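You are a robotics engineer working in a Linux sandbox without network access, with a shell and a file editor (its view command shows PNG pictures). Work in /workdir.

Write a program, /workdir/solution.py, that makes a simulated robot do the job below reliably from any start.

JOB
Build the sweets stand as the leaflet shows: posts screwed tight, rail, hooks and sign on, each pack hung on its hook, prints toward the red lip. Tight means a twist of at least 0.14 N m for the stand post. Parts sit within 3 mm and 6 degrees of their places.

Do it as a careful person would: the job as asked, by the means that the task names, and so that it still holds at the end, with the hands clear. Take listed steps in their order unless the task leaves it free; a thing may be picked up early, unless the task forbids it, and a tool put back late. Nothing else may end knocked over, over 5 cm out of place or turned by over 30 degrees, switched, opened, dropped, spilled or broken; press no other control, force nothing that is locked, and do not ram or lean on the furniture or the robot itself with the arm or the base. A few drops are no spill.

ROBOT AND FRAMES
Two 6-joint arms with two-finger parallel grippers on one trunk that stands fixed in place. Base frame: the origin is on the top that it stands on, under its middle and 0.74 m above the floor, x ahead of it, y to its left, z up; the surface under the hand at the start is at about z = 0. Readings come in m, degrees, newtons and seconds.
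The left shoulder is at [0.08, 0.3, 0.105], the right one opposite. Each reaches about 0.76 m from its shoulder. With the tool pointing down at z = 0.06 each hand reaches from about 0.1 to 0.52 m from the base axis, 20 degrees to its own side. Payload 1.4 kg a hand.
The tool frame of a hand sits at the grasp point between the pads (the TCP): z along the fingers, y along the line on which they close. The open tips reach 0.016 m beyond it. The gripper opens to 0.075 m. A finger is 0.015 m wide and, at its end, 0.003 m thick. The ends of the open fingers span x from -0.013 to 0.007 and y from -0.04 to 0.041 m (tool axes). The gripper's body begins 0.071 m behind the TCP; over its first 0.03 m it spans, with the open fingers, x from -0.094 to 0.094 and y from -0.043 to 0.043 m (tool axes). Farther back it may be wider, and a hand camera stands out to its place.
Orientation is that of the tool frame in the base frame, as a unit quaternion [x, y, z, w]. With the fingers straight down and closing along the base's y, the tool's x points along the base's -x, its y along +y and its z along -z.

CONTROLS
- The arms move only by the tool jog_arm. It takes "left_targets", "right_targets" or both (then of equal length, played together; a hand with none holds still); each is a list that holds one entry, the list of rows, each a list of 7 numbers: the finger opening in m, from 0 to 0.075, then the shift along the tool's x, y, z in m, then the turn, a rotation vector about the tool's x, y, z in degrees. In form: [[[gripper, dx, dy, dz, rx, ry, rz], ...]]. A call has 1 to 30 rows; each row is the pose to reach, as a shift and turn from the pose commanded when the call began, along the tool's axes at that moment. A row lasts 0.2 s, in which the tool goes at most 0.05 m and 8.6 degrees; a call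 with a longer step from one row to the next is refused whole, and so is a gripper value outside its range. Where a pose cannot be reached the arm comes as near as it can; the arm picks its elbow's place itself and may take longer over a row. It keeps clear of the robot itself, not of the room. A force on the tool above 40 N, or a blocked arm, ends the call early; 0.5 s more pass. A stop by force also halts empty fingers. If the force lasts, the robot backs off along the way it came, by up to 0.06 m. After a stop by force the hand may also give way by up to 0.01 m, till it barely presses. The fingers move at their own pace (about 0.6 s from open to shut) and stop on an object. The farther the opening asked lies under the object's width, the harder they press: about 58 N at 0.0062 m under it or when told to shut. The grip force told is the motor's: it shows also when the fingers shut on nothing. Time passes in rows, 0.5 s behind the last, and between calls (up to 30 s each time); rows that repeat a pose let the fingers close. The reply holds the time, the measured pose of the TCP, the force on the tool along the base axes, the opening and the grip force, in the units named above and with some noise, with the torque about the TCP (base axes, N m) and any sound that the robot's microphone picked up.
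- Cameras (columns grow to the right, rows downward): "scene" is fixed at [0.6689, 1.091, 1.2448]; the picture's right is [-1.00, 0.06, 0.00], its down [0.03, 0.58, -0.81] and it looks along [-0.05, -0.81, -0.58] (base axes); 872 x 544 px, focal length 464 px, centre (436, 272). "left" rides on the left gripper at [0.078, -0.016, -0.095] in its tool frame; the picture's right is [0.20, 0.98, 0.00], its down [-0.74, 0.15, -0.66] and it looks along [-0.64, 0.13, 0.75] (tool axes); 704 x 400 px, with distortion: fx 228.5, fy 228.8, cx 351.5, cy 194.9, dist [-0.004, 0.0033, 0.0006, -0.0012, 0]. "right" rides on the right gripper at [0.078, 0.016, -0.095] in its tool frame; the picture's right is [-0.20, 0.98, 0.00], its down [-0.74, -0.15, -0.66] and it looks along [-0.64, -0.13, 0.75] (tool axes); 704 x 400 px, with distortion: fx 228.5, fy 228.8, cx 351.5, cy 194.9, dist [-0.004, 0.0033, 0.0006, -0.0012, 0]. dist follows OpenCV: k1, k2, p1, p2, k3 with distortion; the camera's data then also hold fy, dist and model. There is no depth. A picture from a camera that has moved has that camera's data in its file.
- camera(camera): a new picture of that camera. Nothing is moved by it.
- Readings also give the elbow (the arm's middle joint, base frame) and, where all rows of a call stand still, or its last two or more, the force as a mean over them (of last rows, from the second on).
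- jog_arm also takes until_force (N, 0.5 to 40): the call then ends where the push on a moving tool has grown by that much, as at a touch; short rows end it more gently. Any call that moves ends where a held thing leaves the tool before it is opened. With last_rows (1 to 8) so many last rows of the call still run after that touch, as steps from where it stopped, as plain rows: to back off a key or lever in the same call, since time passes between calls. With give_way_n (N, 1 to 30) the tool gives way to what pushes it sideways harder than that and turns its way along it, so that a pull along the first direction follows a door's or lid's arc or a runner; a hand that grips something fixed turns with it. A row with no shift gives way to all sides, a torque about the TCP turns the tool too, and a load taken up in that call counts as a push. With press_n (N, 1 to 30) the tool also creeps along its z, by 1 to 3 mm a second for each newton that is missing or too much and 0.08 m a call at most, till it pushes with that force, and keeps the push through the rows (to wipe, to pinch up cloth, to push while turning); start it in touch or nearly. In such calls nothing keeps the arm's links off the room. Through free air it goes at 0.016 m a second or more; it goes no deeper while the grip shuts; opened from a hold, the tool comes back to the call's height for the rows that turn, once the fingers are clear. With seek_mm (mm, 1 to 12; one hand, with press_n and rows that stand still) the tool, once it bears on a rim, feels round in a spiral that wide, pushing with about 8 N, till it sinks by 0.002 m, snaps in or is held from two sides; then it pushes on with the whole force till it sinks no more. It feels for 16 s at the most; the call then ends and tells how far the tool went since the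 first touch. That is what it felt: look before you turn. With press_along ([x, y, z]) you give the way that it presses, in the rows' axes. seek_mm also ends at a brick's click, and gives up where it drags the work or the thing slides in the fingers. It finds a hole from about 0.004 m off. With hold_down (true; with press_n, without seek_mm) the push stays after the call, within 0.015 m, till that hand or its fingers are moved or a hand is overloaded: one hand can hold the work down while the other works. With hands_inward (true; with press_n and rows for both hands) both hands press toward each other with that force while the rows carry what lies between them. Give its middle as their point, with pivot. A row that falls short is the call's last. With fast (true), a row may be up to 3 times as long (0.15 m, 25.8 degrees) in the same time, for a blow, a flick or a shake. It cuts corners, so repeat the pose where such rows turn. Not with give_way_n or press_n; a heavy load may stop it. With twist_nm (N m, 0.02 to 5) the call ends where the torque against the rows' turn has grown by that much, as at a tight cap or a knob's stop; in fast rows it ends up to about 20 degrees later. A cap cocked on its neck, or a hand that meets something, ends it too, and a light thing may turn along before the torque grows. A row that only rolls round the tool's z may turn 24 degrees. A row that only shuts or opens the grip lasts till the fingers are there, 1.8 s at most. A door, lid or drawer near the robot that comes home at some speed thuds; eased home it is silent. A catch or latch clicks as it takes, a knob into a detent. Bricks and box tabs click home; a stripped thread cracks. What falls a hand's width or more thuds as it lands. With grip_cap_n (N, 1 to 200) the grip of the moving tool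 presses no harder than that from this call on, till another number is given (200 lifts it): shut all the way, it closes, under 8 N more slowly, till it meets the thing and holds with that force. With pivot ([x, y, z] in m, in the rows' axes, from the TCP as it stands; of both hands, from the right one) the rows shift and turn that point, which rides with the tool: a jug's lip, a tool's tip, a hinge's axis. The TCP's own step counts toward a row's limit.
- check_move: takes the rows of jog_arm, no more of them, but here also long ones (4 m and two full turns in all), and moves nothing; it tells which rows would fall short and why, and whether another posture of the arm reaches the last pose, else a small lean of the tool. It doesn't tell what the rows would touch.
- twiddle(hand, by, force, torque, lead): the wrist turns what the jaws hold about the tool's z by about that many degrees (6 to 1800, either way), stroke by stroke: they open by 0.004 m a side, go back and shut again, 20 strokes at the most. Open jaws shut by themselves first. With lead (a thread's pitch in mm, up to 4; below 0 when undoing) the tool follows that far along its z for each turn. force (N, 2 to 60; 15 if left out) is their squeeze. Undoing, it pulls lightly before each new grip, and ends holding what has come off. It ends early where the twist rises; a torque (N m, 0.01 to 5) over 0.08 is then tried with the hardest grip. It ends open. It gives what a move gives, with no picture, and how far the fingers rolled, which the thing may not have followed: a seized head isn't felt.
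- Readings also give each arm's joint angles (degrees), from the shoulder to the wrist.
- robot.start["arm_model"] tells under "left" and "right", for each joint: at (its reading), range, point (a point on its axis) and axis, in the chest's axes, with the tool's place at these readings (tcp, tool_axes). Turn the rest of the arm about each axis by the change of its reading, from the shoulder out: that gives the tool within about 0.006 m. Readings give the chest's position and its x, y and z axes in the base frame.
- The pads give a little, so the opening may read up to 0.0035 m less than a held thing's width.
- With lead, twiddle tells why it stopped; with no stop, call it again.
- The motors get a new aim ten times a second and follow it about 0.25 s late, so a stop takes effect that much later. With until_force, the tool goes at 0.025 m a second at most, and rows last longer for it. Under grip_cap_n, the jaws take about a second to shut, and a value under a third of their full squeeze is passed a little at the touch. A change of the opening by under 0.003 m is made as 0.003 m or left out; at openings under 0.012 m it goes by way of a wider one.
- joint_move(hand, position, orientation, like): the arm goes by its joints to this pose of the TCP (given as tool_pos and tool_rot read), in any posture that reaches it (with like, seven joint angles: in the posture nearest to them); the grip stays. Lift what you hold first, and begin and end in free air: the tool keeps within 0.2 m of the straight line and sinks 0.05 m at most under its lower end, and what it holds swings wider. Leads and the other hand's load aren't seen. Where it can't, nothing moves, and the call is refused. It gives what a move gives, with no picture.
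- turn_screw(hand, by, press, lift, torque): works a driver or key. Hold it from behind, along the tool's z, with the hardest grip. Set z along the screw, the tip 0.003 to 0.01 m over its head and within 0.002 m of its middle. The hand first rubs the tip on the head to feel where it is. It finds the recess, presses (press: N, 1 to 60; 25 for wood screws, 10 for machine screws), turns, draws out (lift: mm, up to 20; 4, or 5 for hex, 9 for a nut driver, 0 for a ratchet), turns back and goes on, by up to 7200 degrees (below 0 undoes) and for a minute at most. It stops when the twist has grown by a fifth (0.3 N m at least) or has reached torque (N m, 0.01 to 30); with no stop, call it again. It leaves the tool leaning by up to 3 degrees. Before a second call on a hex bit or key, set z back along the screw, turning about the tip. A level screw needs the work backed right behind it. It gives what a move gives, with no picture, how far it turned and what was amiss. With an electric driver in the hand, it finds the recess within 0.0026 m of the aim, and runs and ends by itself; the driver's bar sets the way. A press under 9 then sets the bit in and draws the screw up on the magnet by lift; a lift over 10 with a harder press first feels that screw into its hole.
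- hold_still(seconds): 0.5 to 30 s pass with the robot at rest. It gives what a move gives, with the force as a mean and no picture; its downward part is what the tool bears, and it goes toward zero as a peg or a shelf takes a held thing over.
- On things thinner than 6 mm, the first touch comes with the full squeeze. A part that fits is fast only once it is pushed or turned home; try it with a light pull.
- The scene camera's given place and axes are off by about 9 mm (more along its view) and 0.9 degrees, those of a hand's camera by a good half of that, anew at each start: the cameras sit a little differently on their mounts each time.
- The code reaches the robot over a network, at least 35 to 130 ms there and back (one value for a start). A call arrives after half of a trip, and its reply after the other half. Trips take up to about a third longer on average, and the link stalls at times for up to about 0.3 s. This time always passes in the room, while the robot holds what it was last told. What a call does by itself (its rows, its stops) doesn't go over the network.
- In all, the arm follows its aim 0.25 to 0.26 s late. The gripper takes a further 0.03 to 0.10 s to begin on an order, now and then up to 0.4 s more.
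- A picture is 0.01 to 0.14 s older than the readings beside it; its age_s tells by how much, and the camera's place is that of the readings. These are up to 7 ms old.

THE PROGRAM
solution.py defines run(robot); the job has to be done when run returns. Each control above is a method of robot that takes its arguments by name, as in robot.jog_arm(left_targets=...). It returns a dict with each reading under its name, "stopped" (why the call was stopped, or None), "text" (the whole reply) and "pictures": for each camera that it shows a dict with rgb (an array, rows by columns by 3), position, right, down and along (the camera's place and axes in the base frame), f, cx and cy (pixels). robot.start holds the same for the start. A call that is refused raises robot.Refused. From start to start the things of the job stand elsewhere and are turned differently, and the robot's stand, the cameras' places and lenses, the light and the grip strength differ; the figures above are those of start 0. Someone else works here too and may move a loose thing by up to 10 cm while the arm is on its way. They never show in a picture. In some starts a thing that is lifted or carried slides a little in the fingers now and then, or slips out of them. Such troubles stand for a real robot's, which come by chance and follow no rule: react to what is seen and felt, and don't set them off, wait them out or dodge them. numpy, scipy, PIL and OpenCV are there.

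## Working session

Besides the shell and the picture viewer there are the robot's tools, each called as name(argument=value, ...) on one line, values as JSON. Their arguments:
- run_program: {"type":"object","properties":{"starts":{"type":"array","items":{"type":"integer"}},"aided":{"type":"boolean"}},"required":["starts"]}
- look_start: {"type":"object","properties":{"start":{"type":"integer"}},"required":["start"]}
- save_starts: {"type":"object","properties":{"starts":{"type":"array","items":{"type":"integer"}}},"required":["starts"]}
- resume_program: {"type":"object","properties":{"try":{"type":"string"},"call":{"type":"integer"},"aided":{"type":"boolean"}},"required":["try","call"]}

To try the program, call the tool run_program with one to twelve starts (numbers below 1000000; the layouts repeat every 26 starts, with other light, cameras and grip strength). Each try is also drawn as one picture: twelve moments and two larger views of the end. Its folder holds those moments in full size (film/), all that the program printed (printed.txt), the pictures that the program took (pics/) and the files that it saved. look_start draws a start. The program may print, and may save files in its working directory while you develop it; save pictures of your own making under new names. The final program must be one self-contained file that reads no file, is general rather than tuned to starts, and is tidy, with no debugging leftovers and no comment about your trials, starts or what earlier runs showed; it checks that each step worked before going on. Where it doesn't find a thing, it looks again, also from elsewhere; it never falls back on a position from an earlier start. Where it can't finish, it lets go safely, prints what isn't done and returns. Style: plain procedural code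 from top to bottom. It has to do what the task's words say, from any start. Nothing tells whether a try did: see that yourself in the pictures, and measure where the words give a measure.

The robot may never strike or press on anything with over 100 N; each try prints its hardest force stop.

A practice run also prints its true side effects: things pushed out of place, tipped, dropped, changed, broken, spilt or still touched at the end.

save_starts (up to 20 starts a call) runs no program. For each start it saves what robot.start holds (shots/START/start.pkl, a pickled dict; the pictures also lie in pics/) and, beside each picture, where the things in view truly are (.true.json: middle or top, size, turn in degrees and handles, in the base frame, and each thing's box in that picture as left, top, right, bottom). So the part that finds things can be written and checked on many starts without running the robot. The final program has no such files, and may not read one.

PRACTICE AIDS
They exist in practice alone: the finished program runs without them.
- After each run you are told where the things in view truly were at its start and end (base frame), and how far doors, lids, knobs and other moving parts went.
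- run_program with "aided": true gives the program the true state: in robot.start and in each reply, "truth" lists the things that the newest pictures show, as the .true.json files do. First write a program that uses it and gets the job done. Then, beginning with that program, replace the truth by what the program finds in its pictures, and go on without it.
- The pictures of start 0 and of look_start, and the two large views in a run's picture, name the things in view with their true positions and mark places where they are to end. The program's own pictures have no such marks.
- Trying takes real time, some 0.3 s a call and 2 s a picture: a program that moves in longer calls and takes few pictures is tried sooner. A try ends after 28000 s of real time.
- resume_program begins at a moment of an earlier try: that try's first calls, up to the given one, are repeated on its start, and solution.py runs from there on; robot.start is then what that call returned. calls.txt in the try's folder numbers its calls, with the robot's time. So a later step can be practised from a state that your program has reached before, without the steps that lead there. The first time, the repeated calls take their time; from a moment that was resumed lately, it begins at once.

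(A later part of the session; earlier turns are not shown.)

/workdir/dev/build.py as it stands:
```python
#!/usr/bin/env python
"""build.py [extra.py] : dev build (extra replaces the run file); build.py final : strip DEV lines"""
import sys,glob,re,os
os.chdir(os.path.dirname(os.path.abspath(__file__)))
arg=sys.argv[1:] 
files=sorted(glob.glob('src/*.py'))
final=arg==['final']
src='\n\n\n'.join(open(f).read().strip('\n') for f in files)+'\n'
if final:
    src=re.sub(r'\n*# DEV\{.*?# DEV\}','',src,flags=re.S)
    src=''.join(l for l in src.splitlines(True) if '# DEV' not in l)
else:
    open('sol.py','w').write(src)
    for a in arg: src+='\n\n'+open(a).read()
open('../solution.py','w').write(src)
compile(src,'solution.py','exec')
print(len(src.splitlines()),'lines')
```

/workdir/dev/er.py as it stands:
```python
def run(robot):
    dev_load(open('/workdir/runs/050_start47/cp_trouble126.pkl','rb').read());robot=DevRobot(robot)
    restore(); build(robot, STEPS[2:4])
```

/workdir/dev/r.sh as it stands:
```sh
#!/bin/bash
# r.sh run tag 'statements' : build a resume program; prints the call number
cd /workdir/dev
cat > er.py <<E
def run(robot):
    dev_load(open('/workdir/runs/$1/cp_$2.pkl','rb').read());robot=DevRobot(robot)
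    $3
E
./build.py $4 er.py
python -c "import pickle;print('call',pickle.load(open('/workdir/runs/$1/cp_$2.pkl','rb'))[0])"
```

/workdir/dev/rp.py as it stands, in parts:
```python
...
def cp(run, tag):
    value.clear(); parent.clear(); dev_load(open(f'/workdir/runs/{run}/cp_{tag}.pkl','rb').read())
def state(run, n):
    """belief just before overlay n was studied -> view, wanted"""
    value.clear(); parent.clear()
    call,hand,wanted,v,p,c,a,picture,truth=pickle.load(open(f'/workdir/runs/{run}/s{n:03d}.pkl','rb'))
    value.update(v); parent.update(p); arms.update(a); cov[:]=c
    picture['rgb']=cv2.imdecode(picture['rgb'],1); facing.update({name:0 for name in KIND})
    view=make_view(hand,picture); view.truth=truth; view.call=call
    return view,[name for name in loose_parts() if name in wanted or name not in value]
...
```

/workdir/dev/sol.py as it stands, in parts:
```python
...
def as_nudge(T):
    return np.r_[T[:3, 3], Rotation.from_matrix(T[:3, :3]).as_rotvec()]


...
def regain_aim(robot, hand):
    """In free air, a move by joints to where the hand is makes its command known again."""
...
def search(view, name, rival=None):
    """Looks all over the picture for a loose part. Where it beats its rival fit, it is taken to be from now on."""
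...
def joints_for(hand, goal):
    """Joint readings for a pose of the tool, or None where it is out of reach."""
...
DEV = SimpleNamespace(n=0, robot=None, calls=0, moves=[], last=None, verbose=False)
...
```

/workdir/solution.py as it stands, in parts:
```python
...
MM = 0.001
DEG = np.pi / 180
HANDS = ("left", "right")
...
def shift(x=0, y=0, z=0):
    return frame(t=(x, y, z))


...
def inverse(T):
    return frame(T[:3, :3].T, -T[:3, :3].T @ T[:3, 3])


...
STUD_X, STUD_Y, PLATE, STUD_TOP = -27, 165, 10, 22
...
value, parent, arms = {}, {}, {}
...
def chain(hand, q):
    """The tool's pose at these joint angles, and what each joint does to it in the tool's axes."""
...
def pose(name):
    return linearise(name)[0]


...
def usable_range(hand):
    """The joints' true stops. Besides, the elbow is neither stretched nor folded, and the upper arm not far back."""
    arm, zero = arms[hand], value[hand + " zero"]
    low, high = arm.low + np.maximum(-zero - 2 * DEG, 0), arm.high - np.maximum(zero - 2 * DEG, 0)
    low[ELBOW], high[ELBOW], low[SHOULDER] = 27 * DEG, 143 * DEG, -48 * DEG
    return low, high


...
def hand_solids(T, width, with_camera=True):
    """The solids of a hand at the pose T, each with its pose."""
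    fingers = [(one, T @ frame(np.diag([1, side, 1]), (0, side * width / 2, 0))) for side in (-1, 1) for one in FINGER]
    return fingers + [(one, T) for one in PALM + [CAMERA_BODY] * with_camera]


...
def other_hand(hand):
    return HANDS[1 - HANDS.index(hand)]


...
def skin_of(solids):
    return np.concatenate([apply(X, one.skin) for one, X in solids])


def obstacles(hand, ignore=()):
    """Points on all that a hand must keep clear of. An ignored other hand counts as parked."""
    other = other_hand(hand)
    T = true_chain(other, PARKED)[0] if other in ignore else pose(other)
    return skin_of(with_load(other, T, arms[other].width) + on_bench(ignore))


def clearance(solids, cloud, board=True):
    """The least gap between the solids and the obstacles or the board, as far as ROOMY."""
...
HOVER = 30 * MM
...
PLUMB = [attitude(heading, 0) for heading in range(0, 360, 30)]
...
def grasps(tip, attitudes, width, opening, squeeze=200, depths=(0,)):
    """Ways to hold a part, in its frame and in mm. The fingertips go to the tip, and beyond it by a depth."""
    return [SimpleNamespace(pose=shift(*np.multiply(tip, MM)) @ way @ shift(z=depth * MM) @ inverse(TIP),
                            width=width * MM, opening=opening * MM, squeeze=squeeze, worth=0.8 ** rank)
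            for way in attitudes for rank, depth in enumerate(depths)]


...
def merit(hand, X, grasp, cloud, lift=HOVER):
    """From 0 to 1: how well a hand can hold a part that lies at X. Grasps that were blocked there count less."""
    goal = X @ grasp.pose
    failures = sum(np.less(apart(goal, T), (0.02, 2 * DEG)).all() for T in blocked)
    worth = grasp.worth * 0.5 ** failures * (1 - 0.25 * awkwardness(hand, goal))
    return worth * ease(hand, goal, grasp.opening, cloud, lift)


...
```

run_program(starts=[59,60,61,62,63,64,65,66,67,68,69,70], aided=true)

```text
start 59: the program ran to its end; ended at 879 s after 565 calls; force stops 0; side effects: none; picture: runs/056_start59/film.png
truly, at the start (base frame, m): hook rail middle [0.325, -0.034, 0.016], turned 89.0 degrees; header sign middle [0.4, -0.034, 0.037], turned 91.0 degrees; display hook middle [0.362, 0.211, 0.028], turned 90.0 degrees; haw flakes pack middle [0.27, -0.279, 0.056], turned 94.0 degrees; display hook middle [0.362, 0.266, 0.028], turned 90.0 degrees; mint drops pack middle [0.355, -0.369, 0.056], turned 87.0 degrees; display hook middle [0.277, 0.211, 0.028], turned 90.0 degrees; ginger candy pack middle [0.27, -0.369, 0.056], turned 92.0 degrees; display hook middle [0.277, 0.266, 0.028], turned 90.0 degrees; plum candy pack middle [0.355, -0.279, 0.056], turned 85.0 degrees; stand post middle [0.17, -0.279, 0.072], turned 90.0 degrees; stand post middle [0.17, 0.211, 0.072], turned 90.0 degrees; hook block middle [0.293, 0.239, 0.017], turned 90.0 degrees; spice box middle [0.355, 0.517, 0.035], turned 87.0 degrees; sesame paste jar middle [0.235, 0.52, 0.033], turned 94.0 degrees; sweets stand board middle [0.285, -0.034, 0.004], turned 90.0 degrees
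truly, at the end (base frame, m): hook rail middle [0.197, -0.034, 0.122], turned 90.0 degrees; header sign middle [0.196, -0.035, 0.159], turned 90.0 degrees; display hook middle [0.225, 0.005, 0.13], turned 90.0 degrees; haw flakes pack middle [0.236, -0.151, 0.101], turned 89.0 degrees; display hook middle [0.225, 0.083, 0.13], turned 90.0 degrees; mint drops pack middle [0.237, -0.073, 0.101], turned 90.0 degrees; display hook middle [0.225, -0.073, 0.13], turned 90.0 degrees; ginger candy pack middle [0.236, 0.004, 0.101], turned 90.0 degrees; display hook middle [0.225, -0.151, 0.13], turned 90.0 degrees; plum candy pack middle [0.237, 0.083, 0.101], turned 90.0 degrees; stand post middle [0.197, -0.2, 0.082], turned 97.0 degrees; stand post middle [0.197, 0.13, 0.082], turned 76.0 degrees; hook block middle [0.292, 0.238, 0.017], turned 90.0 degrees; spice box middle [0.355, 0.517, 0.035], turned 87.0 degrees; sweets stand board middle [0.285, -0.035, 0.004], turned 90.0 degrees; stand foot middle [0.223, -0.035, 0.019], turned 90.0 degrees

start 60: the program ran to its end; ended at 849 s after 568 calls; force stops 0; side effects: none; picture: runs/056_start60/film.png
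truly, at the start (base frame, m): hook rail middle [0.325, -0.034, 0.016], turned 89.0 degrees; header sign middle [0.4, -0.034, 0.037], turned 91.0 degrees; display hook middle [0.362, 0.211, 0.028], turned 90.0 degrees; haw flakes pack middle [0.27, -0.279, 0.056], turned 94.0 degrees; display hook middle [0.362, 0.266, 0.028], turned 90.0 degrees; mint drops pack middle [0.355, -0.369, 0.056], turned 87.0 degrees; display hook middle [0.277, 0.211, 0.028], turned 90.0 degrees; ginger candy pack middle [0.27, -0.369, 0.056], turned 92.0 degrees; display hook middle [0.277, 0.266, 0.028], turned 90.0 degrees; plum candy pack middle [0.355, -0.279, 0.056], turned 85.0 degrees; stand post middle [0.17, -0.279, 0.072], turned 90.0 degrees; stand post middle [0.17, 0.211, 0.072], turned 90.0 degrees; hook block middle [0.293, 0.238, 0.017], turned 90.0 degrees; spice box middle [0.355, 0.517, 0.035], turned 87.0 degrees; sesame paste jar middle [0.235, 0.52, 0.033], turned 94.0 degrees; sweets stand board middle [0.285, -0.034, 0.004], turned 90.0 degrees
truly, at the end (base frame, m): hook rail middle [0.199, -0.035, 0.122], turned 90.0 degrees; header sign middle [0.197, -0.035, 0.159], turned 90.0 degrees; display hook middle [0.226, 0.081, 0.13], turned 90.0 degrees; haw flakes pack middle [0.237, -0.153, 0.101], turned 90.0 degrees; display hook middle [0.226, 0.004, 0.13], turned 90.0 degrees; mint drops pack middle [0.238, -0.074, 0.102], turned 90.0 degrees; display hook middle [0.226, -0.074, 0.13], turned 90.0 degrees; ginger candy pack middle [0.238, 0.004, 0.102], turned 90.0 degrees; display hook middle [0.226, -0.153, 0.13], turned 90.0 degrees; stand post middle [0.198, -0.2, 0.082], turned 83.0 degrees; stand post middle [0.198, 0.13, 0.082], turned 84.0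 degrees; hook block middle [0.292, 0.238, 0.017], turned 90.0 degrees; spice box middle [0.355, 0.517, 0.035], turned 87.0 degrees; sesame paste jar middle [0.235, 0.52, 0.033], turned 94.0 degrees; sweets stand board middle [0.285, -0.035, 0.004], turned 90.0 degrees; stand foot middle [0.224, -0.035, 0.019], turned 90.0 degrees

start 61: the program ran to its end; ended at 1054 s after 715 calls; force stops 0; side effects: none; picture: runs/056_start61/film.png
truly, at the start (base frame, m): hook rail middle [0.325, -0.034, 0.016], turned 89.0 degrees; header sign middle [0.4, -0.034, 0.037], turned 91.0 degrees; display hook middle [0.362, 0.211, 0.028], turned 90.0 degrees; haw flakes pack middle [0.27, -0.279, 0.056], turned 94.0 degrees; display hook middle [0.362, 0.266, 0.028], turned 90.0 degrees; mint drops pack middle [0.355, -0.369, 0.056], turned 87.0 degrees; display hook middle [0.277, 0.211, 0.028], turned 90.0 degrees; ginger candy pack middle [0.27, -0.369, 0.056], turned 92.0 degrees; display hook middle [0.277, 0.266, 0.028], turned 90.0 degrees; plum candy pack middle [0.355, -0.279, 0.056], turned 85.0 degrees; stand post middle [0.17, -0.279, 0.072], turned 91.0 degrees; stand post middle [0.17, 0.211, 0.072], turned 90.0 degrees; hook block middle [0.293, 0.238, 0.017], turned 90.0 degrees; spice box middle [0.355, 0.517, 0.035], turned 87.0 degrees; sesame paste jar middle [0.235, 0.52, 0.033], turned 94.0 degrees; sweets stand board middle [0.285, -0.034, 0.004], turned 90.0 degrees
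truly, at the end (base frame, m): hook rail middle [0.198, -0.034, 0.122], turned 90.0 degrees; header sign middle [0.197, -0.034, 0.159], turned 90.0 degrees; display hook middle [0.226, 0.083, 0.13], turned 90.0 degrees; haw flakes pack middle [0.236, -0.152, 0.101], turned 90.0 degrees; display hook middle [0.226, -0.074, 0.13], turned 90.0 degrees; mint drops pack middle [0.237, -0.074, 0.102], turned 90.0 degrees; display hook middle [0.226, 0.005, 0.13], turned 90.0 degrees; ginger candy pack middle [0.238, 0.004, 0.102], turned 90.0 degrees; display hook middle [0.225, -0.151, 0.13], turned 90.0 degrees; plum candy pack middle [0.238, 0.083, 0.102], turned 90.0 degrees; stand post middle [0.198, -0.2, 0.082], turned 85.0 degrees; stand post middle [0.198, 0.13, 0.082], turned 84.0 degrees; hook block middle [0.292, 0.238, 0.017], turned 90.0 degrees; spice box middle [0.355, 0.517, 0.035], turned 87.0 degrees; sweets stand board middle [0.285, -0.035, 0.004], turned 90.0 degrees; stand foot middle [0.225, -0.035, 0.019], turned 90.0 degrees
Trouble: the rail has slipped out of the fingers
Trouble: the rail did not go onto the pins

start 62: the program ran to its end; ended at 827 s after 547 calls; force stops 0; side effects: none; picture: runs/056_start62/film.png
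truly, at the start (base frame, m): hook rail middle [0.325, -0.034, 0.016], turned 89.0 degrees; header sign middle [0.4, -0.034, 0.037], turned 91.0 degrees; display hook middle [0.362, 0.211, 0.028], turned 90.0 degrees; haw flakes pack middle [0.27, -0.279, 0.056], turned 94.0 degrees; display hook middle [0.362, 0.266, 0.028], turned 90.0 degrees; mint drops pack middle [0.355, -0.369, 0.056], turned 87.0 degrees; display hook middle [0.277, 0.211, 0.028], turned 90.0 degrees; ginger candy pack middle [0.27, -0.369, 0.056], turned 92.0 degrees; display hook middle [0.277, 0.266, 0.028], turned 90.0 degrees; plum candy pack middle [0.355, -0.279, 0.056], turned 85.0 degrees; stand post middle [0.17, -0.279, 0.072], turned 90.0 degrees; stand post middle [0.17, 0.211, 0.072], turned 90.0 degrees; hook block middle [0.293, 0.238, 0.017], turned 90.0 degrees; spice box middle [0.355, 0.517, 0.035], turned 87.0 degrees; sesame paste jar middle [0.235, 0.52, 0.033], turned 94.0 degrees; sweets stand board middle [0.285, -0.034, 0.004], turned 90.0 degrees
truly, at the end (base frame, m): hook rail middle [0.199, -0.035, 0.122], turned 90.0 degrees; header sign middle [0.198, -0.035, 0.159], turned 90.0 degrees; display hook middle [0.226, 0.004, 0.13], turned 90.0 degrees; haw flakes pack middle [0.238, -0.151, 0.101], turned 90.0 degrees; display hook middle [0.226, 0.082, 0.13], turned 90.0 degrees; mint drops pack middle [0.238, -0.074, 0.101], turned 90.0 degrees; display hook middle [0.226, -0.074, 0.13], turned 90.0 degrees; ginger candy pack middle [0.238, 0.004, 0.101], turned 90.0 degrees; display hook middle [0.226, -0.151, 0.13], turned 90.0 degrees; stand post middle [0.198, -0.2, 0.082], turned 122.0 degrees; stand post middle [0.198, 0.13, 0.082], turned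 76.0 degrees; hook block middle [0.292, 0.238, 0.017], turned 90.0 degrees; spice box middle [0.355, 0.517, 0.035], turned 87.0 degrees; sesame paste jar middle [0.235, 0.52, 0.033], turned 94.0 degrees; sweets stand board middle [0.285, -0.035, 0.004], turned 90.0 degrees; stand foot middle [0.224, -0.035, 0.019], turned 90.0 degrees

start 63: the program ran to its end; ended at 1025 s after 688 calls; force stops 0; side effects: none; picture: runs/056_start63/film.png
truly, at the start (base frame, m): hook rail middle [0.325, -0.034, 0.016], turned 89.0 degrees; header sign middle [0.4, -0.034, 0.037], turned 91.0 degrees; display hook middle [0.362, 0.211, 0.028], turned 90.0 degrees; haw flakes pack middle [0.27, -0.279, 0.056], turned 94.0 degrees; display hook middle [0.362, 0.266, 0.028], turned 90.0 degrees; mint drops pack middle [0.355, -0.369, 0.056], turned 87.0 degrees; display hook middle [0.277, 0.211, 0.028], turned 90.0 degrees; ginger candy pack middle [0.27, -0.369, 0.056], turned 92.0 degrees; display hook middle [0.277, 0.266, 0.028], turned 90.0 degrees; plum candy pack middle [0.355, -0.279, 0.056], turned 85.0 degrees; stand post middle [0.17, -0.279, 0.072], turned 90.0 degrees; stand post middle [0.17, 0.211, 0.072], turned 90.0 degrees; hook block middle [0.293, 0.238, 0.017], turned 90.0 degrees; spice box middle [0.355, 0.517, 0.035], turned 87.0 degrees; sesame paste jar middle [0.235, 0.52, 0.033], turned 94.0 degrees; sweets stand board middle [0.285, -0.034, 0.004], turned 90.0 degrees
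truly, at the end (base frame, m): hook rail middle [0.197, -0.036, 0.122], turned 90.0 degrees; header sign middle [0.196, -0.035, 0.159], turned 90.0 degrees; display hook middle [0.225, 0.081, 0.13], turned 90.0 degrees; haw flakes pack middle [0.237, -0.153, 0.101], turned 90.0 degrees; display hook middle [0.225, 0.004, 0.13], turned 90.0 degrees; mint drops pack middle [0.235, -0.075, 0.101], turned 90.0 degrees; display hook middle [0.225, -0.075, 0.13], turned 90.0 degrees; ginger candy pack middle [0.237, 0.004, 0.101], turned 90.0 degrees; display hook middle [0.226, -0.153, 0.13], turned 90.0 degrees; plum candy pack middle [0.238, 0.081, 0.102], turned 90.0 degrees; stand post middle [0.197, -0.2, 0.082], turned 100.0 degrees; stand post middle [0.197, 0.13, 0.082], turned 102.0 degrees; hook block middle [0.292, 0.238, 0.017], turned 90.0 degrees; spice box middle [0.355, 0.517, 0.035], turned 87.0 degrees; sweets stand board middle [0.284, -0.035, 0.004], turned 90.0 degrees; stand foot middle [0.224, -0.035, 0.019], turned 90.0 degrees
Trouble: the sign is not where the hand reached for it
Trouble: the sign is not where the hand reached for it

start 64: the program ran to its end; ended at 885 s after 566 calls; force stops 0; side effects: none; picture: runs/056_start64/film.png
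truly, at the start (base frame, m): hook rail middle [0.325, -0.034, 0.016], turned 89.0 degrees; header sign middle [0.4, -0.034, 0.037], turned 91.0 degrees; display hook middle [0.362, 0.211, 0.028], turned 90.0 degrees; haw flakes pack middle [0.27, -0.279, 0.056], turned 94.0 degrees; display hook middle [0.362, 0.266, 0.028], turned 90.0 degrees; mint drops pack middle [0.355, -0.369, 0.056], turned 87.0 degrees; display hook middle [0.277, 0.211, 0.028], turned 90.0 degrees; ginger candy pack middle [0.27, -0.369, 0.056], turned 92.0 degrees; display hook middle [0.277, 0.266, 0.028], turned 90.0 degrees; plum candy pack middle [0.355, -0.279, 0.056], turned 85.0 degrees; stand post middle [0.17, -0.279, 0.072], turned 90.0 degrees; stand post middle [0.17, 0.211, 0.072], turned 90.0 degrees; hook block middle [0.293, 0.238, 0.017], turned 90.0 degrees; spice box middle [0.355, 0.517, 0.035], turned 87.0 degrees; sesame paste jar middle [0.235, 0.52, 0.033], turned 94.0 degrees; sweets stand board middle [0.285, -0.034, 0.004], turned 90.0 degrees
truly, at the end (base frame, m): hook rail middle [0.198, -0.034, 0.122], turned 90.0 degrees; header sign middle [0.197, -0.035, 0.159], turned 90.0 degrees; display hook middle [0.226, 0.004, 0.13], turned 90.0 degrees; haw flakes pack middle [0.238, -0.152, 0.101], turned 90.0 degrees; display hook middle [0.226, 0.082, 0.13], turned 90.0 degrees; display hook middle [0.226, -0.073, 0.13], turned 90.0 degrees; ginger candy pack middle [0.237, 0.004, 0.101], turned 90.0 degrees; display hook middle [0.226, -0.152, 0.13], turned 90.0 degrees; plum candy pack middle [0.238, 0.082, 0.101], turned 89.0 degrees; stand post middle [0.198, -0.2, 0.082], turned 80.0 degrees; stand post middle [0.198, 0.13, 0.082], turned 74.0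 degrees; hook block middle [0.291, 0.237, 0.017], turned 90.0 degrees; spice box middle [0.355, 0.517, 0.035], turned 87.0 degrees; sesame paste jar middle [0.235, 0.52, 0.033], turned 94.0 degrees; sweets stand board middle [0.285, -0.035, 0.004], turned 90.0 degrees; stand foot middle [0.224, -0.035, 0.019], turned 90.0 degrees

start 65: the program ran to its end; ended at 455 s after 292 calls; force stops 0; side effects: none; picture: runs/056_start65/film.png
truly, at the start (base frame, m): hook rail middle [0.325, -0.034, 0.016], turned 89.0 degrees; header sign middle [0.4, -0.034, 0.037], turned 91.0 degrees; display hook middle [0.362, 0.211, 0.028], turned 90.0 degrees; haw flakes pack middle [0.27, -0.279, 0.056], turned 94.0 degrees; display hook middle [0.362, 0.266, 0.028], turned 90.0 degrees; mint drops pack middle [0.355, -0.369, 0.056], turned 87.0 degrees; display hook middle [0.277, 0.211, 0.028], turned 90.0 degrees; ginger candy pack middle [0.27, -0.369, 0.056], turned 92.0 degrees; display hook middle [0.277, 0.266, 0.028], turned 90.0 degrees; plum candy pack middle [0.355, -0.279, 0.056], turned 85.0 degrees; stand post middle [0.17, -0.279, 0.072], turned 90.0 degrees; stand post middle [0.17, 0.211, 0.072], turned 90.0 degrees; hook block middle [0.293, 0.238, 0.017], turned 90.0 degrees; spice box middle [0.355, 0.517, 0.035], turned 87.0 degrees; sesame paste jar middle [0.235, 0.52, 0.033], turned 94.0 degrees; sweets stand board middle [0.285, -0.034, 0.004], turned 90.0 degrees
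truly, at the end (base frame, m): hook rail middle [0.325, -0.034, 0.016], turned 89.0 degrees; header sign middle [0.4, -0.034, 0.037], turned 91.0 degrees; display hook middle [0.362, 0.211, 0.028], turned 90.0 degrees; haw flakes pack middle [0.27, -0.279, 0.056], turned 94.0 degrees; display hook middle [0.362, 0.266, 0.028], turned 90.0 degrees; mint drops pack middle [0.355, -0.369, 0.056], turned 87.0 degrees; display hook middle [0.277, 0.211, 0.028], turned 90.0 degrees; ginger candy pack middle [0.27, -0.369, 0.056], turned 92.0 degrees; display hook middle [0.277, 0.266, 0.028], turned 90.0 degrees; plum candy pack middle [0.355, -0.279, 0.056], turned 85.0 degrees; stand post middle [0.198, -0.199, 0.086], turned 92.0 degrees; stand post middle [0.197, 0.131, 0.082], turned 98.0 degrees; hook block middle [0.293, 0.238, 0.017], turned 90.0 degrees; spice box middle [0.355, 0.517, 0.035], turned 87.0 degrees; sesame paste jar middle [0.235, 0.52, 0.033], turned 94.0 degrees; sweets stand board middle [0.285, -0.034, 0.004], turned 90.0 degrees
Trouble: the left hand was held up on its way
Trouble: the left hand was held up on its way
Trouble: the left hand was held up on its way
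Trouble: the left hand was held up on its way
Trouble: the left hand was held up on its way
Trouble: the left hand was held up on its way
Trouble: the left hand was held up on its way
Not done: the right post, the rail, the hook at -117 mm, the hook at -39 mm, the hook at 39 mm, the hook at 117 mm, the sign, the purple pack, the yellow pack, the green pack, the red pack, the last check

start 66: the program ran to its end; ended at 907 s after 632 calls; force stops 0; side effects: none; picture: runs/056_start66/film.png
truly, at the start (base frame, m): hook rail middle [0.325, -0.034, 0.016], turned 89.0 degrees; header sign middle [0.4, -0.034, 0.037], turned 91.0 degrees; display hook middle [0.362, 0.211, 0.028], turned 90.0 degrees; haw flakes pack middle [0.27, -0.279, 0.056], turned 94.0 degrees; display hook middle [0.362, 0.266, 0.028], turned 90.0 degrees; mint drops pack middle [0.355, -0.369, 0.056], turned 87.0 degrees; ginger candy pack middle [0.27, -0.369, 0.056], turned 92.0 degrees; plum candy pack middle [0.355, -0.279, 0.056], turned 85.0 degrees; stand post middle [0.17, -0.279, 0.072], turned 90.0 degrees; hook block middle [0.293, 0.238, 0.017], turned 90.0 degrees; spice box middle [0.355, 0.517, 0.035], turned 87.0 degrees; sesame paste jar middle [0.235, 0.52, 0.033], turned 94.0 degrees; sweets stand board middle [0.285, -0.034, 0.004], turned 90.0 degrees; stand foot middle [0.225, -0.034, 0.019], turned 90.0 degrees; tea box middle [0.365, 0.62, 0.038], turned 96.0 degrees; chilli paste jar middle [0.245, 0.62, 0.037], turned 86.0 degrees
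truly, at the end (base frame, m): hook rail middle [0.198, -0.035, 0.122], turned 90.0 degrees; header sign middle [0.197, -0.035, 0.159], turned 90.0 degrees; haw flakes pack middle [0.238, -0.152, 0.101], turned 90.0 degrees; mint drops pack middle [0.238, -0.073, 0.102], turned 91.0 degrees; ginger candy pack middle [0.237, 0.003, 0.102], turned 90.0 degrees; display hook middle [0.225, -0.152, 0.13], turned 90.0 degrees; plum candy pack middle [0.237, 0.082, 0.101], turned 91.0 degrees; stand post middle [0.198, -0.2, 0.082], turned 112.0 degrees; hook block middle [0.292, 0.237, 0.017], turned 90.0 degrees; spice box middle [0.355, 0.517, 0.035], turned 87.0 degrees; sesame paste jar middle [0.235, 0.52, 0.033], turned 94.0 degrees; sweets stand board middle [0.285, -0.035, 0.004], turned 90.0 degrees; stand foot middle [0.224, -0.035, 0.019], turned 90.0 degrees; tea box middle [0.365, 0.62, 0.038], turned 96.0 degrees; chilli paste jar middle [0.245, 0.62, 0.037], turned 86.0 degrees; bag tray middle [0.145, -0.625, 0.022], turned 90.0 degrees
Trouble: the sign did not go onto the pins

start 67: the program ran to its end; ended at 863 s after 595 calls; force stops 0; side effects: none; picture: runs/056_start67/film.png
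truly, at the start (base frame, m): hook rail middle [0.325, -0.034, 0.016], turned 89.0 degrees; header sign middle [0.4, -0.034, 0.037], turned 91.0 degrees; display hook middle [0.362, 0.211, 0.028], turned 90.0 degrees; haw flakes pack middle [0.27, -0.279, 0.056], turned 94.0 degrees; display hook middle [0.362, 0.266, 0.028], turned 90.0 degrees; mint drops pack middle [0.355, -0.369, 0.056], turned 87.0 degrees; display hook middle [0.277, 0.211, 0.028], turned 90.0 degrees; ginger candy pack middle [0.27, -0.369, 0.056], turned 92.0 degrees; display hook middle [0.277, 0.266, 0.028], turned 90.0 degrees; plum candy pack middle [0.355, -0.279, 0.056], turned 85.0 degrees; stand post middle [0.17, -0.279, 0.072], turned 90.0 degrees; stand post middle [0.17, 0.211, 0.072], turned 90.0 degrees; hook block middle [0.293, 0.239, 0.017], turned 90.0 degrees; spice box middle [0.355, 0.517, 0.035], turned 87.0 degrees; sesame paste jar middle [0.235, 0.52, 0.033], turned 94.0 degrees; sweets stand board middle [0.285, -0.034, 0.004], turned 90.0 degrees
truly, at the end (base frame, m): hook rail middle [0.198, -0.034, 0.122], turned 90.0 degrees; header sign middle [0.197, -0.035, 0.159], turned 90.0 degrees; display hook middle [0.225, 0.083, 0.13], turned 90.0 degrees; haw flakes pack middle [0.238, -0.151, 0.101], turned 90.0 degrees; display hook middle [0.225, 0.005, 0.13], turned 90.0 degrees; display hook middle [0.226, -0.073, 0.13], turned 90.0 degrees; ginger candy pack middle [0.237, 0.006, 0.102], turned 91.0 degrees; display hook middle [0.226, -0.151, 0.13], turned 90.0 degrees; plum candy pack middle [0.237, 0.083, 0.102], turned 91.0 degrees; stand post middle [0.198, -0.199, 0.082], turned 114.0 degrees; stand post middle [0.197, 0.131, 0.082], turned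 100.0 degrees; hook block middle [0.292, 0.238, 0.017], turned 90.0 degrees; spice box middle [0.355, 0.517, 0.035], turned 87.0 degrees; sesame paste jar middle [0.235, 0.52, 0.033], turned 94.0 degrees; sweets stand board middle [0.285, -0.034, 0.004], turned 90.0 degrees; stand foot middle [0.224, -0.034, 0.019], turned 90.0 degrees

start 68: the program ran to its end; ended at 969 s after 637 calls; force stops 0; side effects: none; picture: runs/056_start68/film.png
truly, at the start (base frame, m): hook rail middle [0.325, -0.034, 0.016], turned 89.0 degrees; header sign middle [0.4, -0.034, 0.037], turned 91.0 degrees; display hook middle [0.362, 0.211, 0.028], turned 90.0 degrees; haw flakes pack middle [0.27, -0.279, 0.056], turned 94.0 degrees; display hook middle [0.362, 0.266, 0.028], turned 90.0 degrees; mint drops pack middle [0.355, -0.369, 0.056], turned 87.0 degrees; ginger candy pack middle [0.27, -0.369, 0.056], turned 92.0 degrees; display hook middle [0.277, 0.266, 0.028], turned 90.0 degrees; plum candy pack middle [0.355, -0.279, 0.056], turned 85.0 degrees; stand post middle [0.17, -0.279, 0.072], turned 90.0 degrees; stand post middle [0.17, 0.211, 0.072], turned 90.0 degrees; hook block middle [0.293, 0.238, 0.017], turned 90.0 degrees; spice box middle [0.355, 0.517, 0.035], turned 87.0 degrees; sesame paste jar middle [0.235, 0.52, 0.033], turned 94.0 degrees; sweets stand board middle [0.285, -0.034, 0.004], turned 90.0 degrees; stand foot middle [0.225, -0.034, 0.019], turned 90.0 degrees
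truly, at the end (base frame, m): hook rail middle [0.197, -0.035, 0.122], turned 90.0 degrees; header sign middle [0.197, -0.034, 0.159], turned 90.0 degrees; haw flakes pack middle [0.237, -0.153, 0.101], turned 90.0 degrees; display hook middle [0.225, 0.003, 0.13], turned 90.0 degrees; mint drops pack middle [0.237, -0.075, 0.101], turned 90.0 degrees; display hook middle [0.225, -0.075, 0.13], turned 90.0 degrees; ginger candy pack middle [0.237, 0.003, 0.102], turned 90.0 degrees; plum candy pack middle [0.236, 0.082, 0.101], turned 90.0 degrees; stand post middle [0.197, 0.13, 0.082], turned 80.0 degrees; hook block middle [0.292, 0.238, 0.017], turned 90.0 degrees; spice box middle [0.355, 0.517, 0.035], turned 87.0 degrees; sesame paste jar middle [0.235, 0.52, 0.033], turned 94.0 degrees; sweets stand board middle [0.285, -0.035, 0.004], turned 90.0 degrees; stand foot middle [0.224, -0.035, 0.019], turned 90.0 degrees; tea box middle [0.365, 0.62, 0.038], turned 96.0 degrees; chilli paste jar middle [0.245, 0.62, 0.037], turned 86.0 degrees
Trouble: the sign is not in the hand as it should be
Trouble: the sign is not in the hand as it should be

start 69: the program ran to its end; ended at 815 s after 556 calls; force stops 0; side effects: none; picture: runs/056_start69/film.png
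truly, at the start (base frame, m): hook rail middle [0.325, -0.034, 0.016], turned 89.0 degrees; header sign middle [0.4, -0.034, 0.037], turned 91.0 degrees; display hook middle [0.362, 0.211, 0.028], turned 90.0 degrees; haw flakes pack middle [0.27, -0.279, 0.056], turned 94.0 degrees; display hook middle [0.362, 0.266, 0.028], turned 90.0 degrees; mint drops pack middle [0.355, -0.369, 0.056], turned 87.0 degrees; display hook middle [0.277, 0.211, 0.028], turned 90.0 degrees; ginger candy pack middle [0.27, -0.369, 0.056], turned 92.0 degrees; display hook middle [0.277, 0.266, 0.028], turned 90.0 degrees; plum candy pack middle [0.355, -0.279, 0.056], turned 85.0 degrees; stand post middle [0.17, -0.279, 0.072], turned 90.0 degrees; stand post middle [0.17, 0.211, 0.072], turned 90.0 degrees; hook block middle [0.293, 0.238, 0.017], turned 90.0 degrees; spice box middle [0.355, 0.517, 0.035], turned 87.0 degrees; sesame paste jar middle [0.235, 0.52, 0.033], turned 94.0 degrees; sweets stand board middle [0.285, -0.034, 0.004], turned 90.0 degrees
truly, at the end (base frame, m): hook rail middle [0.198, -0.034, 0.122], turned 90.0 degrees; header sign middle [0.197, -0.035, 0.159], turned 90.0 degrees; display hook middle [0.226, 0.083, 0.13], turned 90.0 degrees; haw flakes pack middle [0.236, -0.151, 0.101], turned 90.0 degrees; display hook middle [0.226, 0.005, 0.13], turned 90.0 degrees; display hook middle [0.226, -0.073, 0.13], turned 90.0 degrees; ginger candy pack middle [0.237, 0.005, 0.101], turned 90.0 degrees; display hook middle [0.226, -0.151, 0.13], turned 90.0 degrees; plum candy pack middle [0.238, 0.083, 0.102], turned 89.0 degrees; stand post middle [0.197, 0.13, 0.082], turned 102.0 degrees; hook block middle [0.292, 0.238, 0.017], turned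 90.0 degrees; spice box middle [0.355, 0.517, 0.035], turned 87.0 degrees; sesame paste jar middle [0.235, 0.52, 0.033], turned 94.0 degrees; sweets stand board middle [0.285, -0.034, 0.004], turned 90.0 degrees; stand foot middle [0.224, -0.035, 0.019], turned 90.0 degrees; tea box middle [0.365, 0.62, 0.038], turned 96.0 degrees

start 70: the program ran to its end; ended at 927 s after 603 calls; force stops 0; side effects: none; picture: runs/056_start70/film.png
truly, at the start (base frame, m): hook rail middle [0.325, -0.034, 0.016], turned 89.0 degrees; header sign middle [0.4, -0.034, 0.037], turned 91.0 degrees; display hook middle [0.362, 0.211, 0.028], turned 90.0 degrees; haw flakes pack middle [0.27, -0.279, 0.056], turned 94.0 degrees; display hook middle [0.362, 0.266, 0.028], turned 90.0 degrees; mint drops pack middle [0.355, -0.369, 0.056], turned 87.0 degrees; display hook middle [0.277, 0.211, 0.028], turned 90.0 degrees; ginger candy pack middle [0.27, -0.369, 0.056], turned 92.0 degrees; display hook middle [0.277, 0.266, 0.028], turned 90.0 degrees; plum candy pack middle [0.355, -0.279, 0.056], turned 85.0 degrees; stand post middle [0.17, -0.279, 0.072], turned 90.0 degrees; stand post middle [0.17, 0.211, 0.072], turned 90.0 degrees; hook block middle [0.293, 0.238, 0.017], turned 90.0 degrees; spice box middle [0.355, 0.517, 0.035], turned 87.0 degrees; sesame paste jar middle [0.235, 0.52, 0.033], turned 94.0 degrees; sweets stand board middle [0.285, -0.034, 0.004], turned 90.0 degrees
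truly, at the end (base frame, m): hook rail middle [0.198, -0.035, 0.122], turned 90.0 degrees; header sign middle [0.198, -0.035, 0.159], turned 90.0 degrees; display hook middle [0.226, 0.081, 0.13], turned 90.0 degrees; haw flakes pack middle [0.236, -0.153, 0.101], turned 90.0 degrees; display hook middle [0.226, -0.075, 0.13], turned 90.0 degrees; mint drops pack middle [0.236, -0.075, 0.101], turned 90.0 degrees; display hook middle [0.226, 0.004, 0.13], turned 90.0 degrees; ginger candy pack middle [0.237, 0.004, 0.101], turned 90.0 degrees; display hook middle [0.226, -0.152, 0.13], turned 90.0 degrees; stand post middle [0.198, -0.2, 0.082], turned 85.0 degrees; stand post middle [0.198, 0.13, 0.082], turned 102.0 degrees; hook block middle [0.292, 0.238, 0.017], turned 90.0 degrees; spice box middle [0.355, 0.517, 0.035], turned 87.0 degrees; sesame paste jar middle [0.235, 0.52, 0.033], turned 94.0 degrees; sweets stand board middle [0.285, -0.035, 0.004], turned 90.0 degrees; stand foot middle [0.224, -0.035, 0.019], turned 90.0 degrees
```

```bash
cd /workdir; cp dev/final_v2.py solution.py; awk '/CHECKPOINT step2/,0' runs/056_start65/log.txt | grep -v label | cut -c1-230 | sed -n 12,50p; sed -n '/^def travel/,/^def glide/p' dev/src/60_moves.py; sed -n '/^def drive/,$p' dev/src/40_arms.py | grep DEV
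```

```text
[133] o33 r fot:0.93/2 ral:0.97/3 sin:0.95/2 pur:0.97/0 yel:0.84/2 gre:0.99/1 red:0.92/0 po1:0.97/0 po2:0.65/1 |
[133] inhand post 2 (-0.1 -0.7 89.1 -179.7 0.9 0.5) [('stand pos', [0.197, -0.2, 0.11], 93.0, 0)]
[134] off [[-0.7, 0.5, 1.0]] (-0.1 -0.9 1.0 0.0 0.4 0.3)
[135] off [[-0.5, -0.7, -1.0]] (0.9 -0.1 -1.0 -0.1 -0.5 -0.1)
[136] off [[0.1, 0.1, 0.6]] (-0.2 0.0 0.6 0.1 0.3 -0.1)
[137] o34 r fot:0.95/1 ral:0.95/2 sin:0.91/3 pur:0.95/1 yel:0.84/2 gre:0.97/2 red:0.93/1 po1:1.00/1 po2:0.71/0 |
[137] inhand post 2 (-0.3 -0.7 89.2 -179.8 1.2 0.4) [('stand pos', [0.197, -0.201, 0.1], 93.0, 1)]
[137] off [[0.3, 0.1, 0.5]] (-0.3 0.2 0.5 0.1 0.3 0.3)
[138] ease 9 [[-0.2, -0.2, 8.3]] [-0.9 -0.2  1.3]
[139] ease 6 [[0.6, 0.5, 6.2]] [0.1 0.8 0. ]
[140] ease 4 [[0.6, 0.1, 3.0]] [0.2 0.8 1. ]
[142] jog_arm {'grip_cap_n': 200} []
[143] jog_arm {} ['left hand out of reach, approached as far as the arm can: row 12 (row 12: the arm would meet the other arm; short by 0.011 m and 1.0 degrees)']
[145] jog_arm {} ['left hand out of reach, approached as far as the arm can: row 1 (row 1: the arm would meet the other arm; short by 0.014 m and 2.0 degrees)']
[147] jog_arm {} ['left hand out of reach, approached as far as the arm can: row 1 (row 1: the arm would meet the other arm; short by 0.015 m and 2.0 degrees)']
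[149] jog_arm {} ['left hand out of reach, approached as far as the arm can: row 1 (row 1: the arm would meet the other arm; short by 0.014 m and 1.0 degrees)']
[152] TROUBLE the left hand was held up on its way [('hook rail', [0.325, -0.034, 0.016], 89.0, 0), ('header si', [0.4, -0.034, 0.037], 91.0, 0), ('display h', [0.362, 0.211, 0.028], 90.0, 0), ('haw flake', [0.27, -0.279, 0.056], 
[152] CHECKPOINT trouble152
[153] jog_arm {} ['left hand out of reach, approached as far as the arm can: row 2 (row 2: the arm would meet the other arm; short by 0.004 m and 0.0 degrees)']
[154] jog_arm {} ['left hand out of reach, approached as far as the arm can: row 1 (row 1: the arm would meet the other arm; short by 0.009 m and 1.0 degrees)']
[155] jog_arm {} ['left hand out of reach, approached as far as the arm can: row 1 (row 1: the arm would meet the other arm; short by 0.009 m and 1.0 degrees)']
[164] jog_arm {'grip_cap_n': 200} []
[165] jog_arm {} ['left hand out of reach, approached as far as the arm can: row 12 (row 12: the arm would meet the other arm; short by 0.013 m and 1.0 degrees)']
[167] jog_arm {} ['left hand out of reach, approached as far as the arm can: row 1 (row 1: the arm would meet the other arm; short by 0.012 m and 1.0 degrees)']
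[169] jog_arm {} ['left hand out of reach, approached as far as the arm can: row 1 (row 1: the arm would meet the other arm; short by 0.013 m and 1.0 degrees)']
[171] jog_arm {} ['left hand out of reach, approached as far as the arm can: row 1 (row 1: the arm would meet the other arm; short by 0.012 m and 1.0 degrees)']
[174] TROUBLE the left hand was held up on its way [('hook rail', [0.325, -0.034, 0.016], 89.0, 0), ('header si', [0.4, -0.034, 0.037], 91.0, 0), ('display h', [0.362, 0.211, 0.028], 90.0, 0), ('haw flake', [0.27, -0.279, 0.056], 
[174] CHECKPOINT trouble174
[177] jog_arm {} ['right hand out of reach, approached as far as the arm can: row 8 (row 8: the arm would meet the other arm; short by 0.006 m and 0.0 degrees)']
[178] jog_arm {} ['right hand out of reach, approached as far as the arm can: row 2 (row 2: the arm would meet the other arm; short by 0.006 m and 1.0 degrees)']
[179] jog_arm {} ['right hand out of reach, approached as far as the arm can: row 2 (row 2: the arm would meet the other arm; short by 0.007 m and 1.0 degrees)']
[185] jog_arm {'grip_cap_n': 200} []
[186] jog_arm {} ['left hand out of reach, approached as far as the arm can: row 12 (row 12: the arm would meet the other arm; short by 0.015 m and 1.0 degrees)']
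[188] jog_arm {} ['left hand out of reach, approached as far as the arm can: row 1 (row 1: the arm would meet the other arm; short by 0.016 m and 1.0 degrees)']
[190] jog_arm {} ['left hand out of reach, approached as far as the arm can: row 1 (row 1: the arm would meet the other arm; short by 0.015 m and 1.0 degrees)']
[192] jog_arm {} ['left hand out of reach, approached as far as the arm can: row 1 (row 1: the arm would meet the other arm; short by 0.015 m and 1.0 degrees)']
[195] TROUBLE the left hand was held up on its way [('hook rail', [0.325, -0.034, 0.016], 89.0, 0), ('header si', [0.4, -0.034, 0.037], 91.0, 0), ('display h', [0.362, 0.211, 0.028], 90.0, 0), ('haw flake', [0.27, -0.279, 0.056], 
[195] CHECKPOINT trouble195
[196] jog_arm {} ['left hand out of reach, approached as far as the arm can: row 6 (row 6: the arm would meet the other arm; short by 0.006 m and 0.0 degrees)']
def travel(robot, hand, goal):
    """Goes through free air to joint readings, and makes sure of each corner of the way before it goes on."""
    for corner in plan(hand, goal):
        for tries in range(5):
            regain_aim(robot, hand)
            distance, angle = apart(true_chain(hand, corner)[0], pose(hand))
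            if distance + 0.1 * angle < (3 + 2 * tries) * MM:
                break
            if tries == 4 or drive(robot, hand, [corner])["stopped"]:
                check_grip(hand)
                raise Trouble(f"the {hand} hand was held up on its way")


def glide(robot, hand, goal, pace=0.012, **options):
    DEV.moves.append((DEV.calls, hand, start, last, command, way, arm.bias, arm.q, free, arm.holds, len(aims), reply["stopped"]))  # DEV
```

```bash
cd /workdir/dev; ./build.py >/dev/null; cp final_v2.py ../solution.py; cat > t9.py <<'E'
from rp import *
import re,sys
for f in sorted(glob.glob('/workdir/runs/05[06]_start*/log.txt'))[4:]:
    run=f.split('/')[3]; L=open(f).read().splitlines(); out=[]
    for i,l in enumerate(L):
        if 'hold_down' in l:
            n=next(int(m.group(1)) for k in L[i::-1] if (m:=re.match(r'\[\d+\] o(\d+) ',k)))
            v,_=state(run,n); h=v.hand; o=other_hand(h)
            d=[]
            for hand in (h,o):
                X=inverse(pose('foot'))@pose(hand); x,y=-X[:2,0]
                d.append('%s y%4.0f hd%4.0f'%(hand[0],X[1,3]/MM,np.arctan2(y,x)/DEG))
            A,B=(skin_of(hand_solids(chain(k,arms[k].q)[0],arms[k].width)) for k in HANDS)
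            out.append(' '.join(d)+' gap %3.0f'%(KDTree(A).query(B)[0].min()/MM))
    print(run,' | '.join(out))
cp('056_start65','trouble152')
for hand in HANDS:
    X=inverse(pose('foot'))@pose(hand); x,y=-X[:2,0]; print(hand,X[:3,3]/MM,np.arctan2(y,x)/DEG,arms[hand].q/DEG,value[hand+' zero']/DEG,np.array(usable_range(hand))/DEG)
A,B=(skin_of(hand_solids(chain(k,arms[k].q)[0],arms[k].width)) for k in HANDS); print(KDTree(A).query(B)[0].min())
cloud=obstacles('left',['foot'])
for y in (110,80,50):
    P=grasps((0,y,PLATE),PLUMB,0,0)
    print(y,np.array([merit('left',pose('foot'),p,cloud) for p in P]),np.array([clearance(hand_solids(pose("foot") @ shift(z=HOVER) @ p.pose, 0), cloud)/MM for p in P]).round())
E
python t9.py; sed -n '/^def hold_foot/,/^def wrist/p' src/80_job.py
```

```text
050_start45 r y-108 hd  61 l y 164 hd -60 gap  58 | l y  51 hd  -0 r y-164 hd  59 gap  54
050_start46 r y-109 hd  60 l y 164 hd -60 gap  74 | l y  48 hd -30 r y-163 hd  60 gap  65
050_start47 r y-109 hd  60 l y 165 hd -60 gap  65
050_start48 r y-109 hd  60 l y 163 hd -60 gap  70 | l y  50 hd -30 r y-164 hd  59 gap  60
056_start59 r y-111 hd  60 l y 164 hd -60 gap  61 | l y  51 hd   0 r y-163 hd  60 gap  57
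056_start60 r y-107 hd  60 l y 164 hd -59 gap  54 | l y  49 hd -30 r y-164 hd  60 gap  52
056_start61 r y-108 hd  60 l y 164 hd -60 gap  49 | l y  49 hd  -0 r y-163 hd  60 gap  52
056_start62 r y-109 hd  60 l y 164 hd -60 gap  66 | l y  50 hd  -0 r y-164 hd  60 gap  54
056_start63 r y-109 hd  60 l y 163 hd -61 gap  74 | l y  49 hd   0 r y-165 hd  60 gap  60
056_start64 r y-108 hd  60 l y 164 hd -60 gap  61 | l y  50 hd  -0 r y-164 hd  60 gap  48
056_start65 r y-109 hd  60 l y 164 hd -60 gap  65
056_start66 r y-109 hd  60 l y 165 hd -60 gap  73 | l y  49 hd  -0 r y-163 hd  60 gap  57
056_start67 r y-110 hd  60 l y 165 hd -60 gap  77 | l y  49 hd -30 r y-164 hd  61 gap  70
056_start68 r y-108 hd  60 l y 164 hd -59 gap  60 | l y  50 hd   0 r y-164 hd  60 gap  61
056_start69 r y-109 hd  60 l y 165 hd -60 gap  64 | l y  50 hd -30 r y-164 hd  60 gap  53
056_start70 r y-110 hd  60 l y 164 hd -60 gap  66 | l y  49 hd   0 r y-164 hd  60 gap  50
left [ 9.87 55.32 84.98] -29.09667750176469 [54.99 20.45 87.47 70.58 89.47 25.67] [-1.58  0.04 -0.32  1.43 -0.19  0.34] [[-148.  -48.   27.  -88.    2. -118.]
 [ 173.  118.  143.   88.  178.  118.]]
right [ -27.26 -165.37  101.79] 59.045898017622456 [ 38.78 -10.44 117.78  75.56  89.18 -24.74] [ 0.96 -0.06 -0.57 -1.85  0.    4.55] [[-148.    -48.     27.    -88.      2.   -118.  ]
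 [ 173.    118.    143.     88.    178.    115.45]]
0.05807838530665953
110 [0. 0. 0. 0. 0. 0. 0. 0. 0. 0. 0. 0.] [  7.   4.  -6. -12. -12. -12.  -2.   4.   3.  -4.  -4.  -4.]
80 [0.92 0.91 0.   0.   0.   0.   0.73 0.89 0.89 0.   0.   0.61] [ 21.  22.   9. -12. -12.   3.  20.  22.  18.  -4.  -4.  12.]
50 [0.92 0.91 0.9  0.   0.   0.   0.87 0.88 0.89 0.87 0.77 0.92] [30. 30. 11.  5.  4. 21. 30. 29. 12. 13. 12. 30.]
def hold_foot(robot, hand, side):
    """Presses the foot down, well away from the stud on that side."""
    cloud = obstacles(hand, ["foot"])
    presses = [press for y in (110, 80, 50) for press in grasps((0, -side * y, PLATE), PLUMB, 0, 0)]
    merits = [merit(hand, pose("foot"), press, cloud)
              * clearance(hand_solids(pose("foot") @ shift(z=HOVER) @ press.pose, 0), cloud) for press in presses]
    if max(merits) <= 0:
        raise Trouble("there is no room to hold the foot down")
    spot = presses[np.argmax(merits)].pose
    set_grip(robot, hand, 0, grip_cap_n=200)
    hover(robot, hand, pose("foot") @ spot, HOVER)
    look(robot, hand)
    glide(robot, hand, pose("foot") @ shift(z=2 * MM) @ spot)
    send(robot, hand, [arms[hand].aim] * 8, press_n=12, hold_down=True)


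def wrist_stroke(hand, axis):
```

```bash
cd /workdir/dev; grep -c "other arm" ../runs/0{49,50,55,56}_*/log.txt | grep -v ":0"; cat > x_g.py <<'E'
def probe(robot):
    hand = "left"
    def short(T):
        q = joints_for(hand, T)
        if q is None: return " --"
        rows = []
        for aim in (chain(hand, q)[0],):
            s = as_nudge(inverse(arms[hand].aim) @ aim); rows.append([0.0, *s[:3].tolist(), *(s[3:] / DEG).tolist()])
        t = robot.robot.check_move(left_targets=[rows])["text"]
        import re
        m = re.search(r"other arm; short by ([\d.]+)", t)
        if not DEV.verbose and m: print(t[:600]); DEV.verbose = True
        return "%3d" % (float(m.group(1)) * 1000) if m else ("  ?" if "short by" in t else "  0")
    regain_aim(robot, hand)
    for y in (80, 50, 20):
        for z in (0, 65):
            print(y, z, [short(pose("foot") @ shift(z=z * MM) @ p.pose) for p in grasps((0, y, PLATE), PLUMB, 0, 0)])
E
./r.sh 056_start65 trouble152 'probe(robot)' x_g.py
```

```text
../runs/056_start65/log.txt:49
../runs/056_start69/log.txt:4
1962 lines
call 152
```

resume_program(try="056_start65", call=152, aided=true)

```text
start 65: the program ran to its end; ended at 270 s after 54 calls; force stops 0; side effects: none; picture: runs/057_start65/film.png
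truly, at the start (base frame, m): hook rail middle [0.325, -0.034, 0.016], turned 89.0 degrees; header sign middle [0.4, -0.034, 0.037], turned 91.0 degrees; display hook middle [0.362, 0.211, 0.028], turned 90.0 degrees; haw flakes pack middle [0.27, -0.279, 0.056], turned 94.0 degrees; display hook middle [0.362, 0.266, 0.028], turned 90.0 degrees; mint drops pack middle [0.355, -0.369, 0.056], turned 87.0 degrees; display hook middle [0.277, 0.211, 0.028], turned 90.0 degrees; ginger candy pack middle [0.27, -0.369, 0.056], turned 92.0 degrees; display hook middle [0.277, 0.266, 0.028], turned 90.0 degrees; plum candy pack middle [0.355, -0.279, 0.056], turned 85.0 degrees; stand post middle [0.17, -0.279, 0.072], turned 90.0 degrees; stand post middle [0.17, 0.211, 0.072], turned 90.0 degrees; hook block middle [0.293, 0.238, 0.017], turned 90.0 degrees; spice box middle [0.355, 0.517, 0.035], turned 87.0 degrees; sesame paste jar middle [0.235, 0.52, 0.033], turned 94.0 degrees; sweets stand board middle [0.285, -0.034, 0.004], turned 90.0 degrees
truly, at the end (base frame, m): hook rail middle [0.325, -0.034, 0.016], turned 89.0 degrees; header sign middle [0.4, -0.034, 0.037], turned 91.0 degrees; display hook middle [0.362, 0.211, 0.028], turned 90.0 degrees; haw flakes pack middle [0.27, -0.279, 0.056], turned 94.0 degrees; display hook middle [0.362, 0.266, 0.028], turned 90.0 degrees; mint drops pack middle [0.355, -0.369, 0.056], turned 87.0 degrees; display hook middle [0.277, 0.211, 0.028], turned 90.0 degrees; ginger candy pack middle [0.27, -0.369, 0.056], turned 92.0 degrees; display hook middle [0.277, 0.266, 0.028], turned 90.0 degrees; plum candy pack middle [0.355, -0.279, 0.056], turned 85.0 degrees; stand post middle [0.198, -0.199, 0.086],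 turned 92.0 degrees; stand post middle [0.197, 0.131, 0.082], turned 98.0 degrees; stand foot middle [0.224, -0.034, 0.019], turned 90.0 degrees; sweets stand board middle [0.285, -0.034, 0.004], turned 90.0 degrees; hook block middle [0.293, 0.238, 0.017], turned 90.0 degrees; sweet box leaflet middle [-0.184, -0.255, 0.145], turned 88.0 degrees
left hand would fall short: row 1 (row 1: the arm would meet the other arm; short by 0.064 m and 150.0 degrees; another posture of the arm reaches the last pose)
80 0 ['  0', '  0', '  0', ' --', ' --', ' --', ' 64', ' 64', ' 64', ' 64', ' 63', '  0']
80 65 ['  0', '  0', '  0', ' --', ' --', ' --', ' 28', ' 27', ' 26', ' 26', ' 26', '  0']
50 0 ['  0', '  0', '  0', ' --', ' --', ' --', ' 59', ' 59', ' 60', ' 60', ' 60', ' 59']
50 65 ['  0', '  0', '  0', ' --', ' --', ' --', ' 15', ' 15', ' 15', ' 14', ' 13', ' 12']
20 0 [' 66', '  0', '  0', ' --', ' --', ' --', ' 69', ' 70', ' 70', ' 70', ' 70', ' 69']
20 65 [' 36', '  3', '  0', ' --', ' --', ' --', ' 39', ' 39', ' 39', ' 39', ' 38', ' 38']
```

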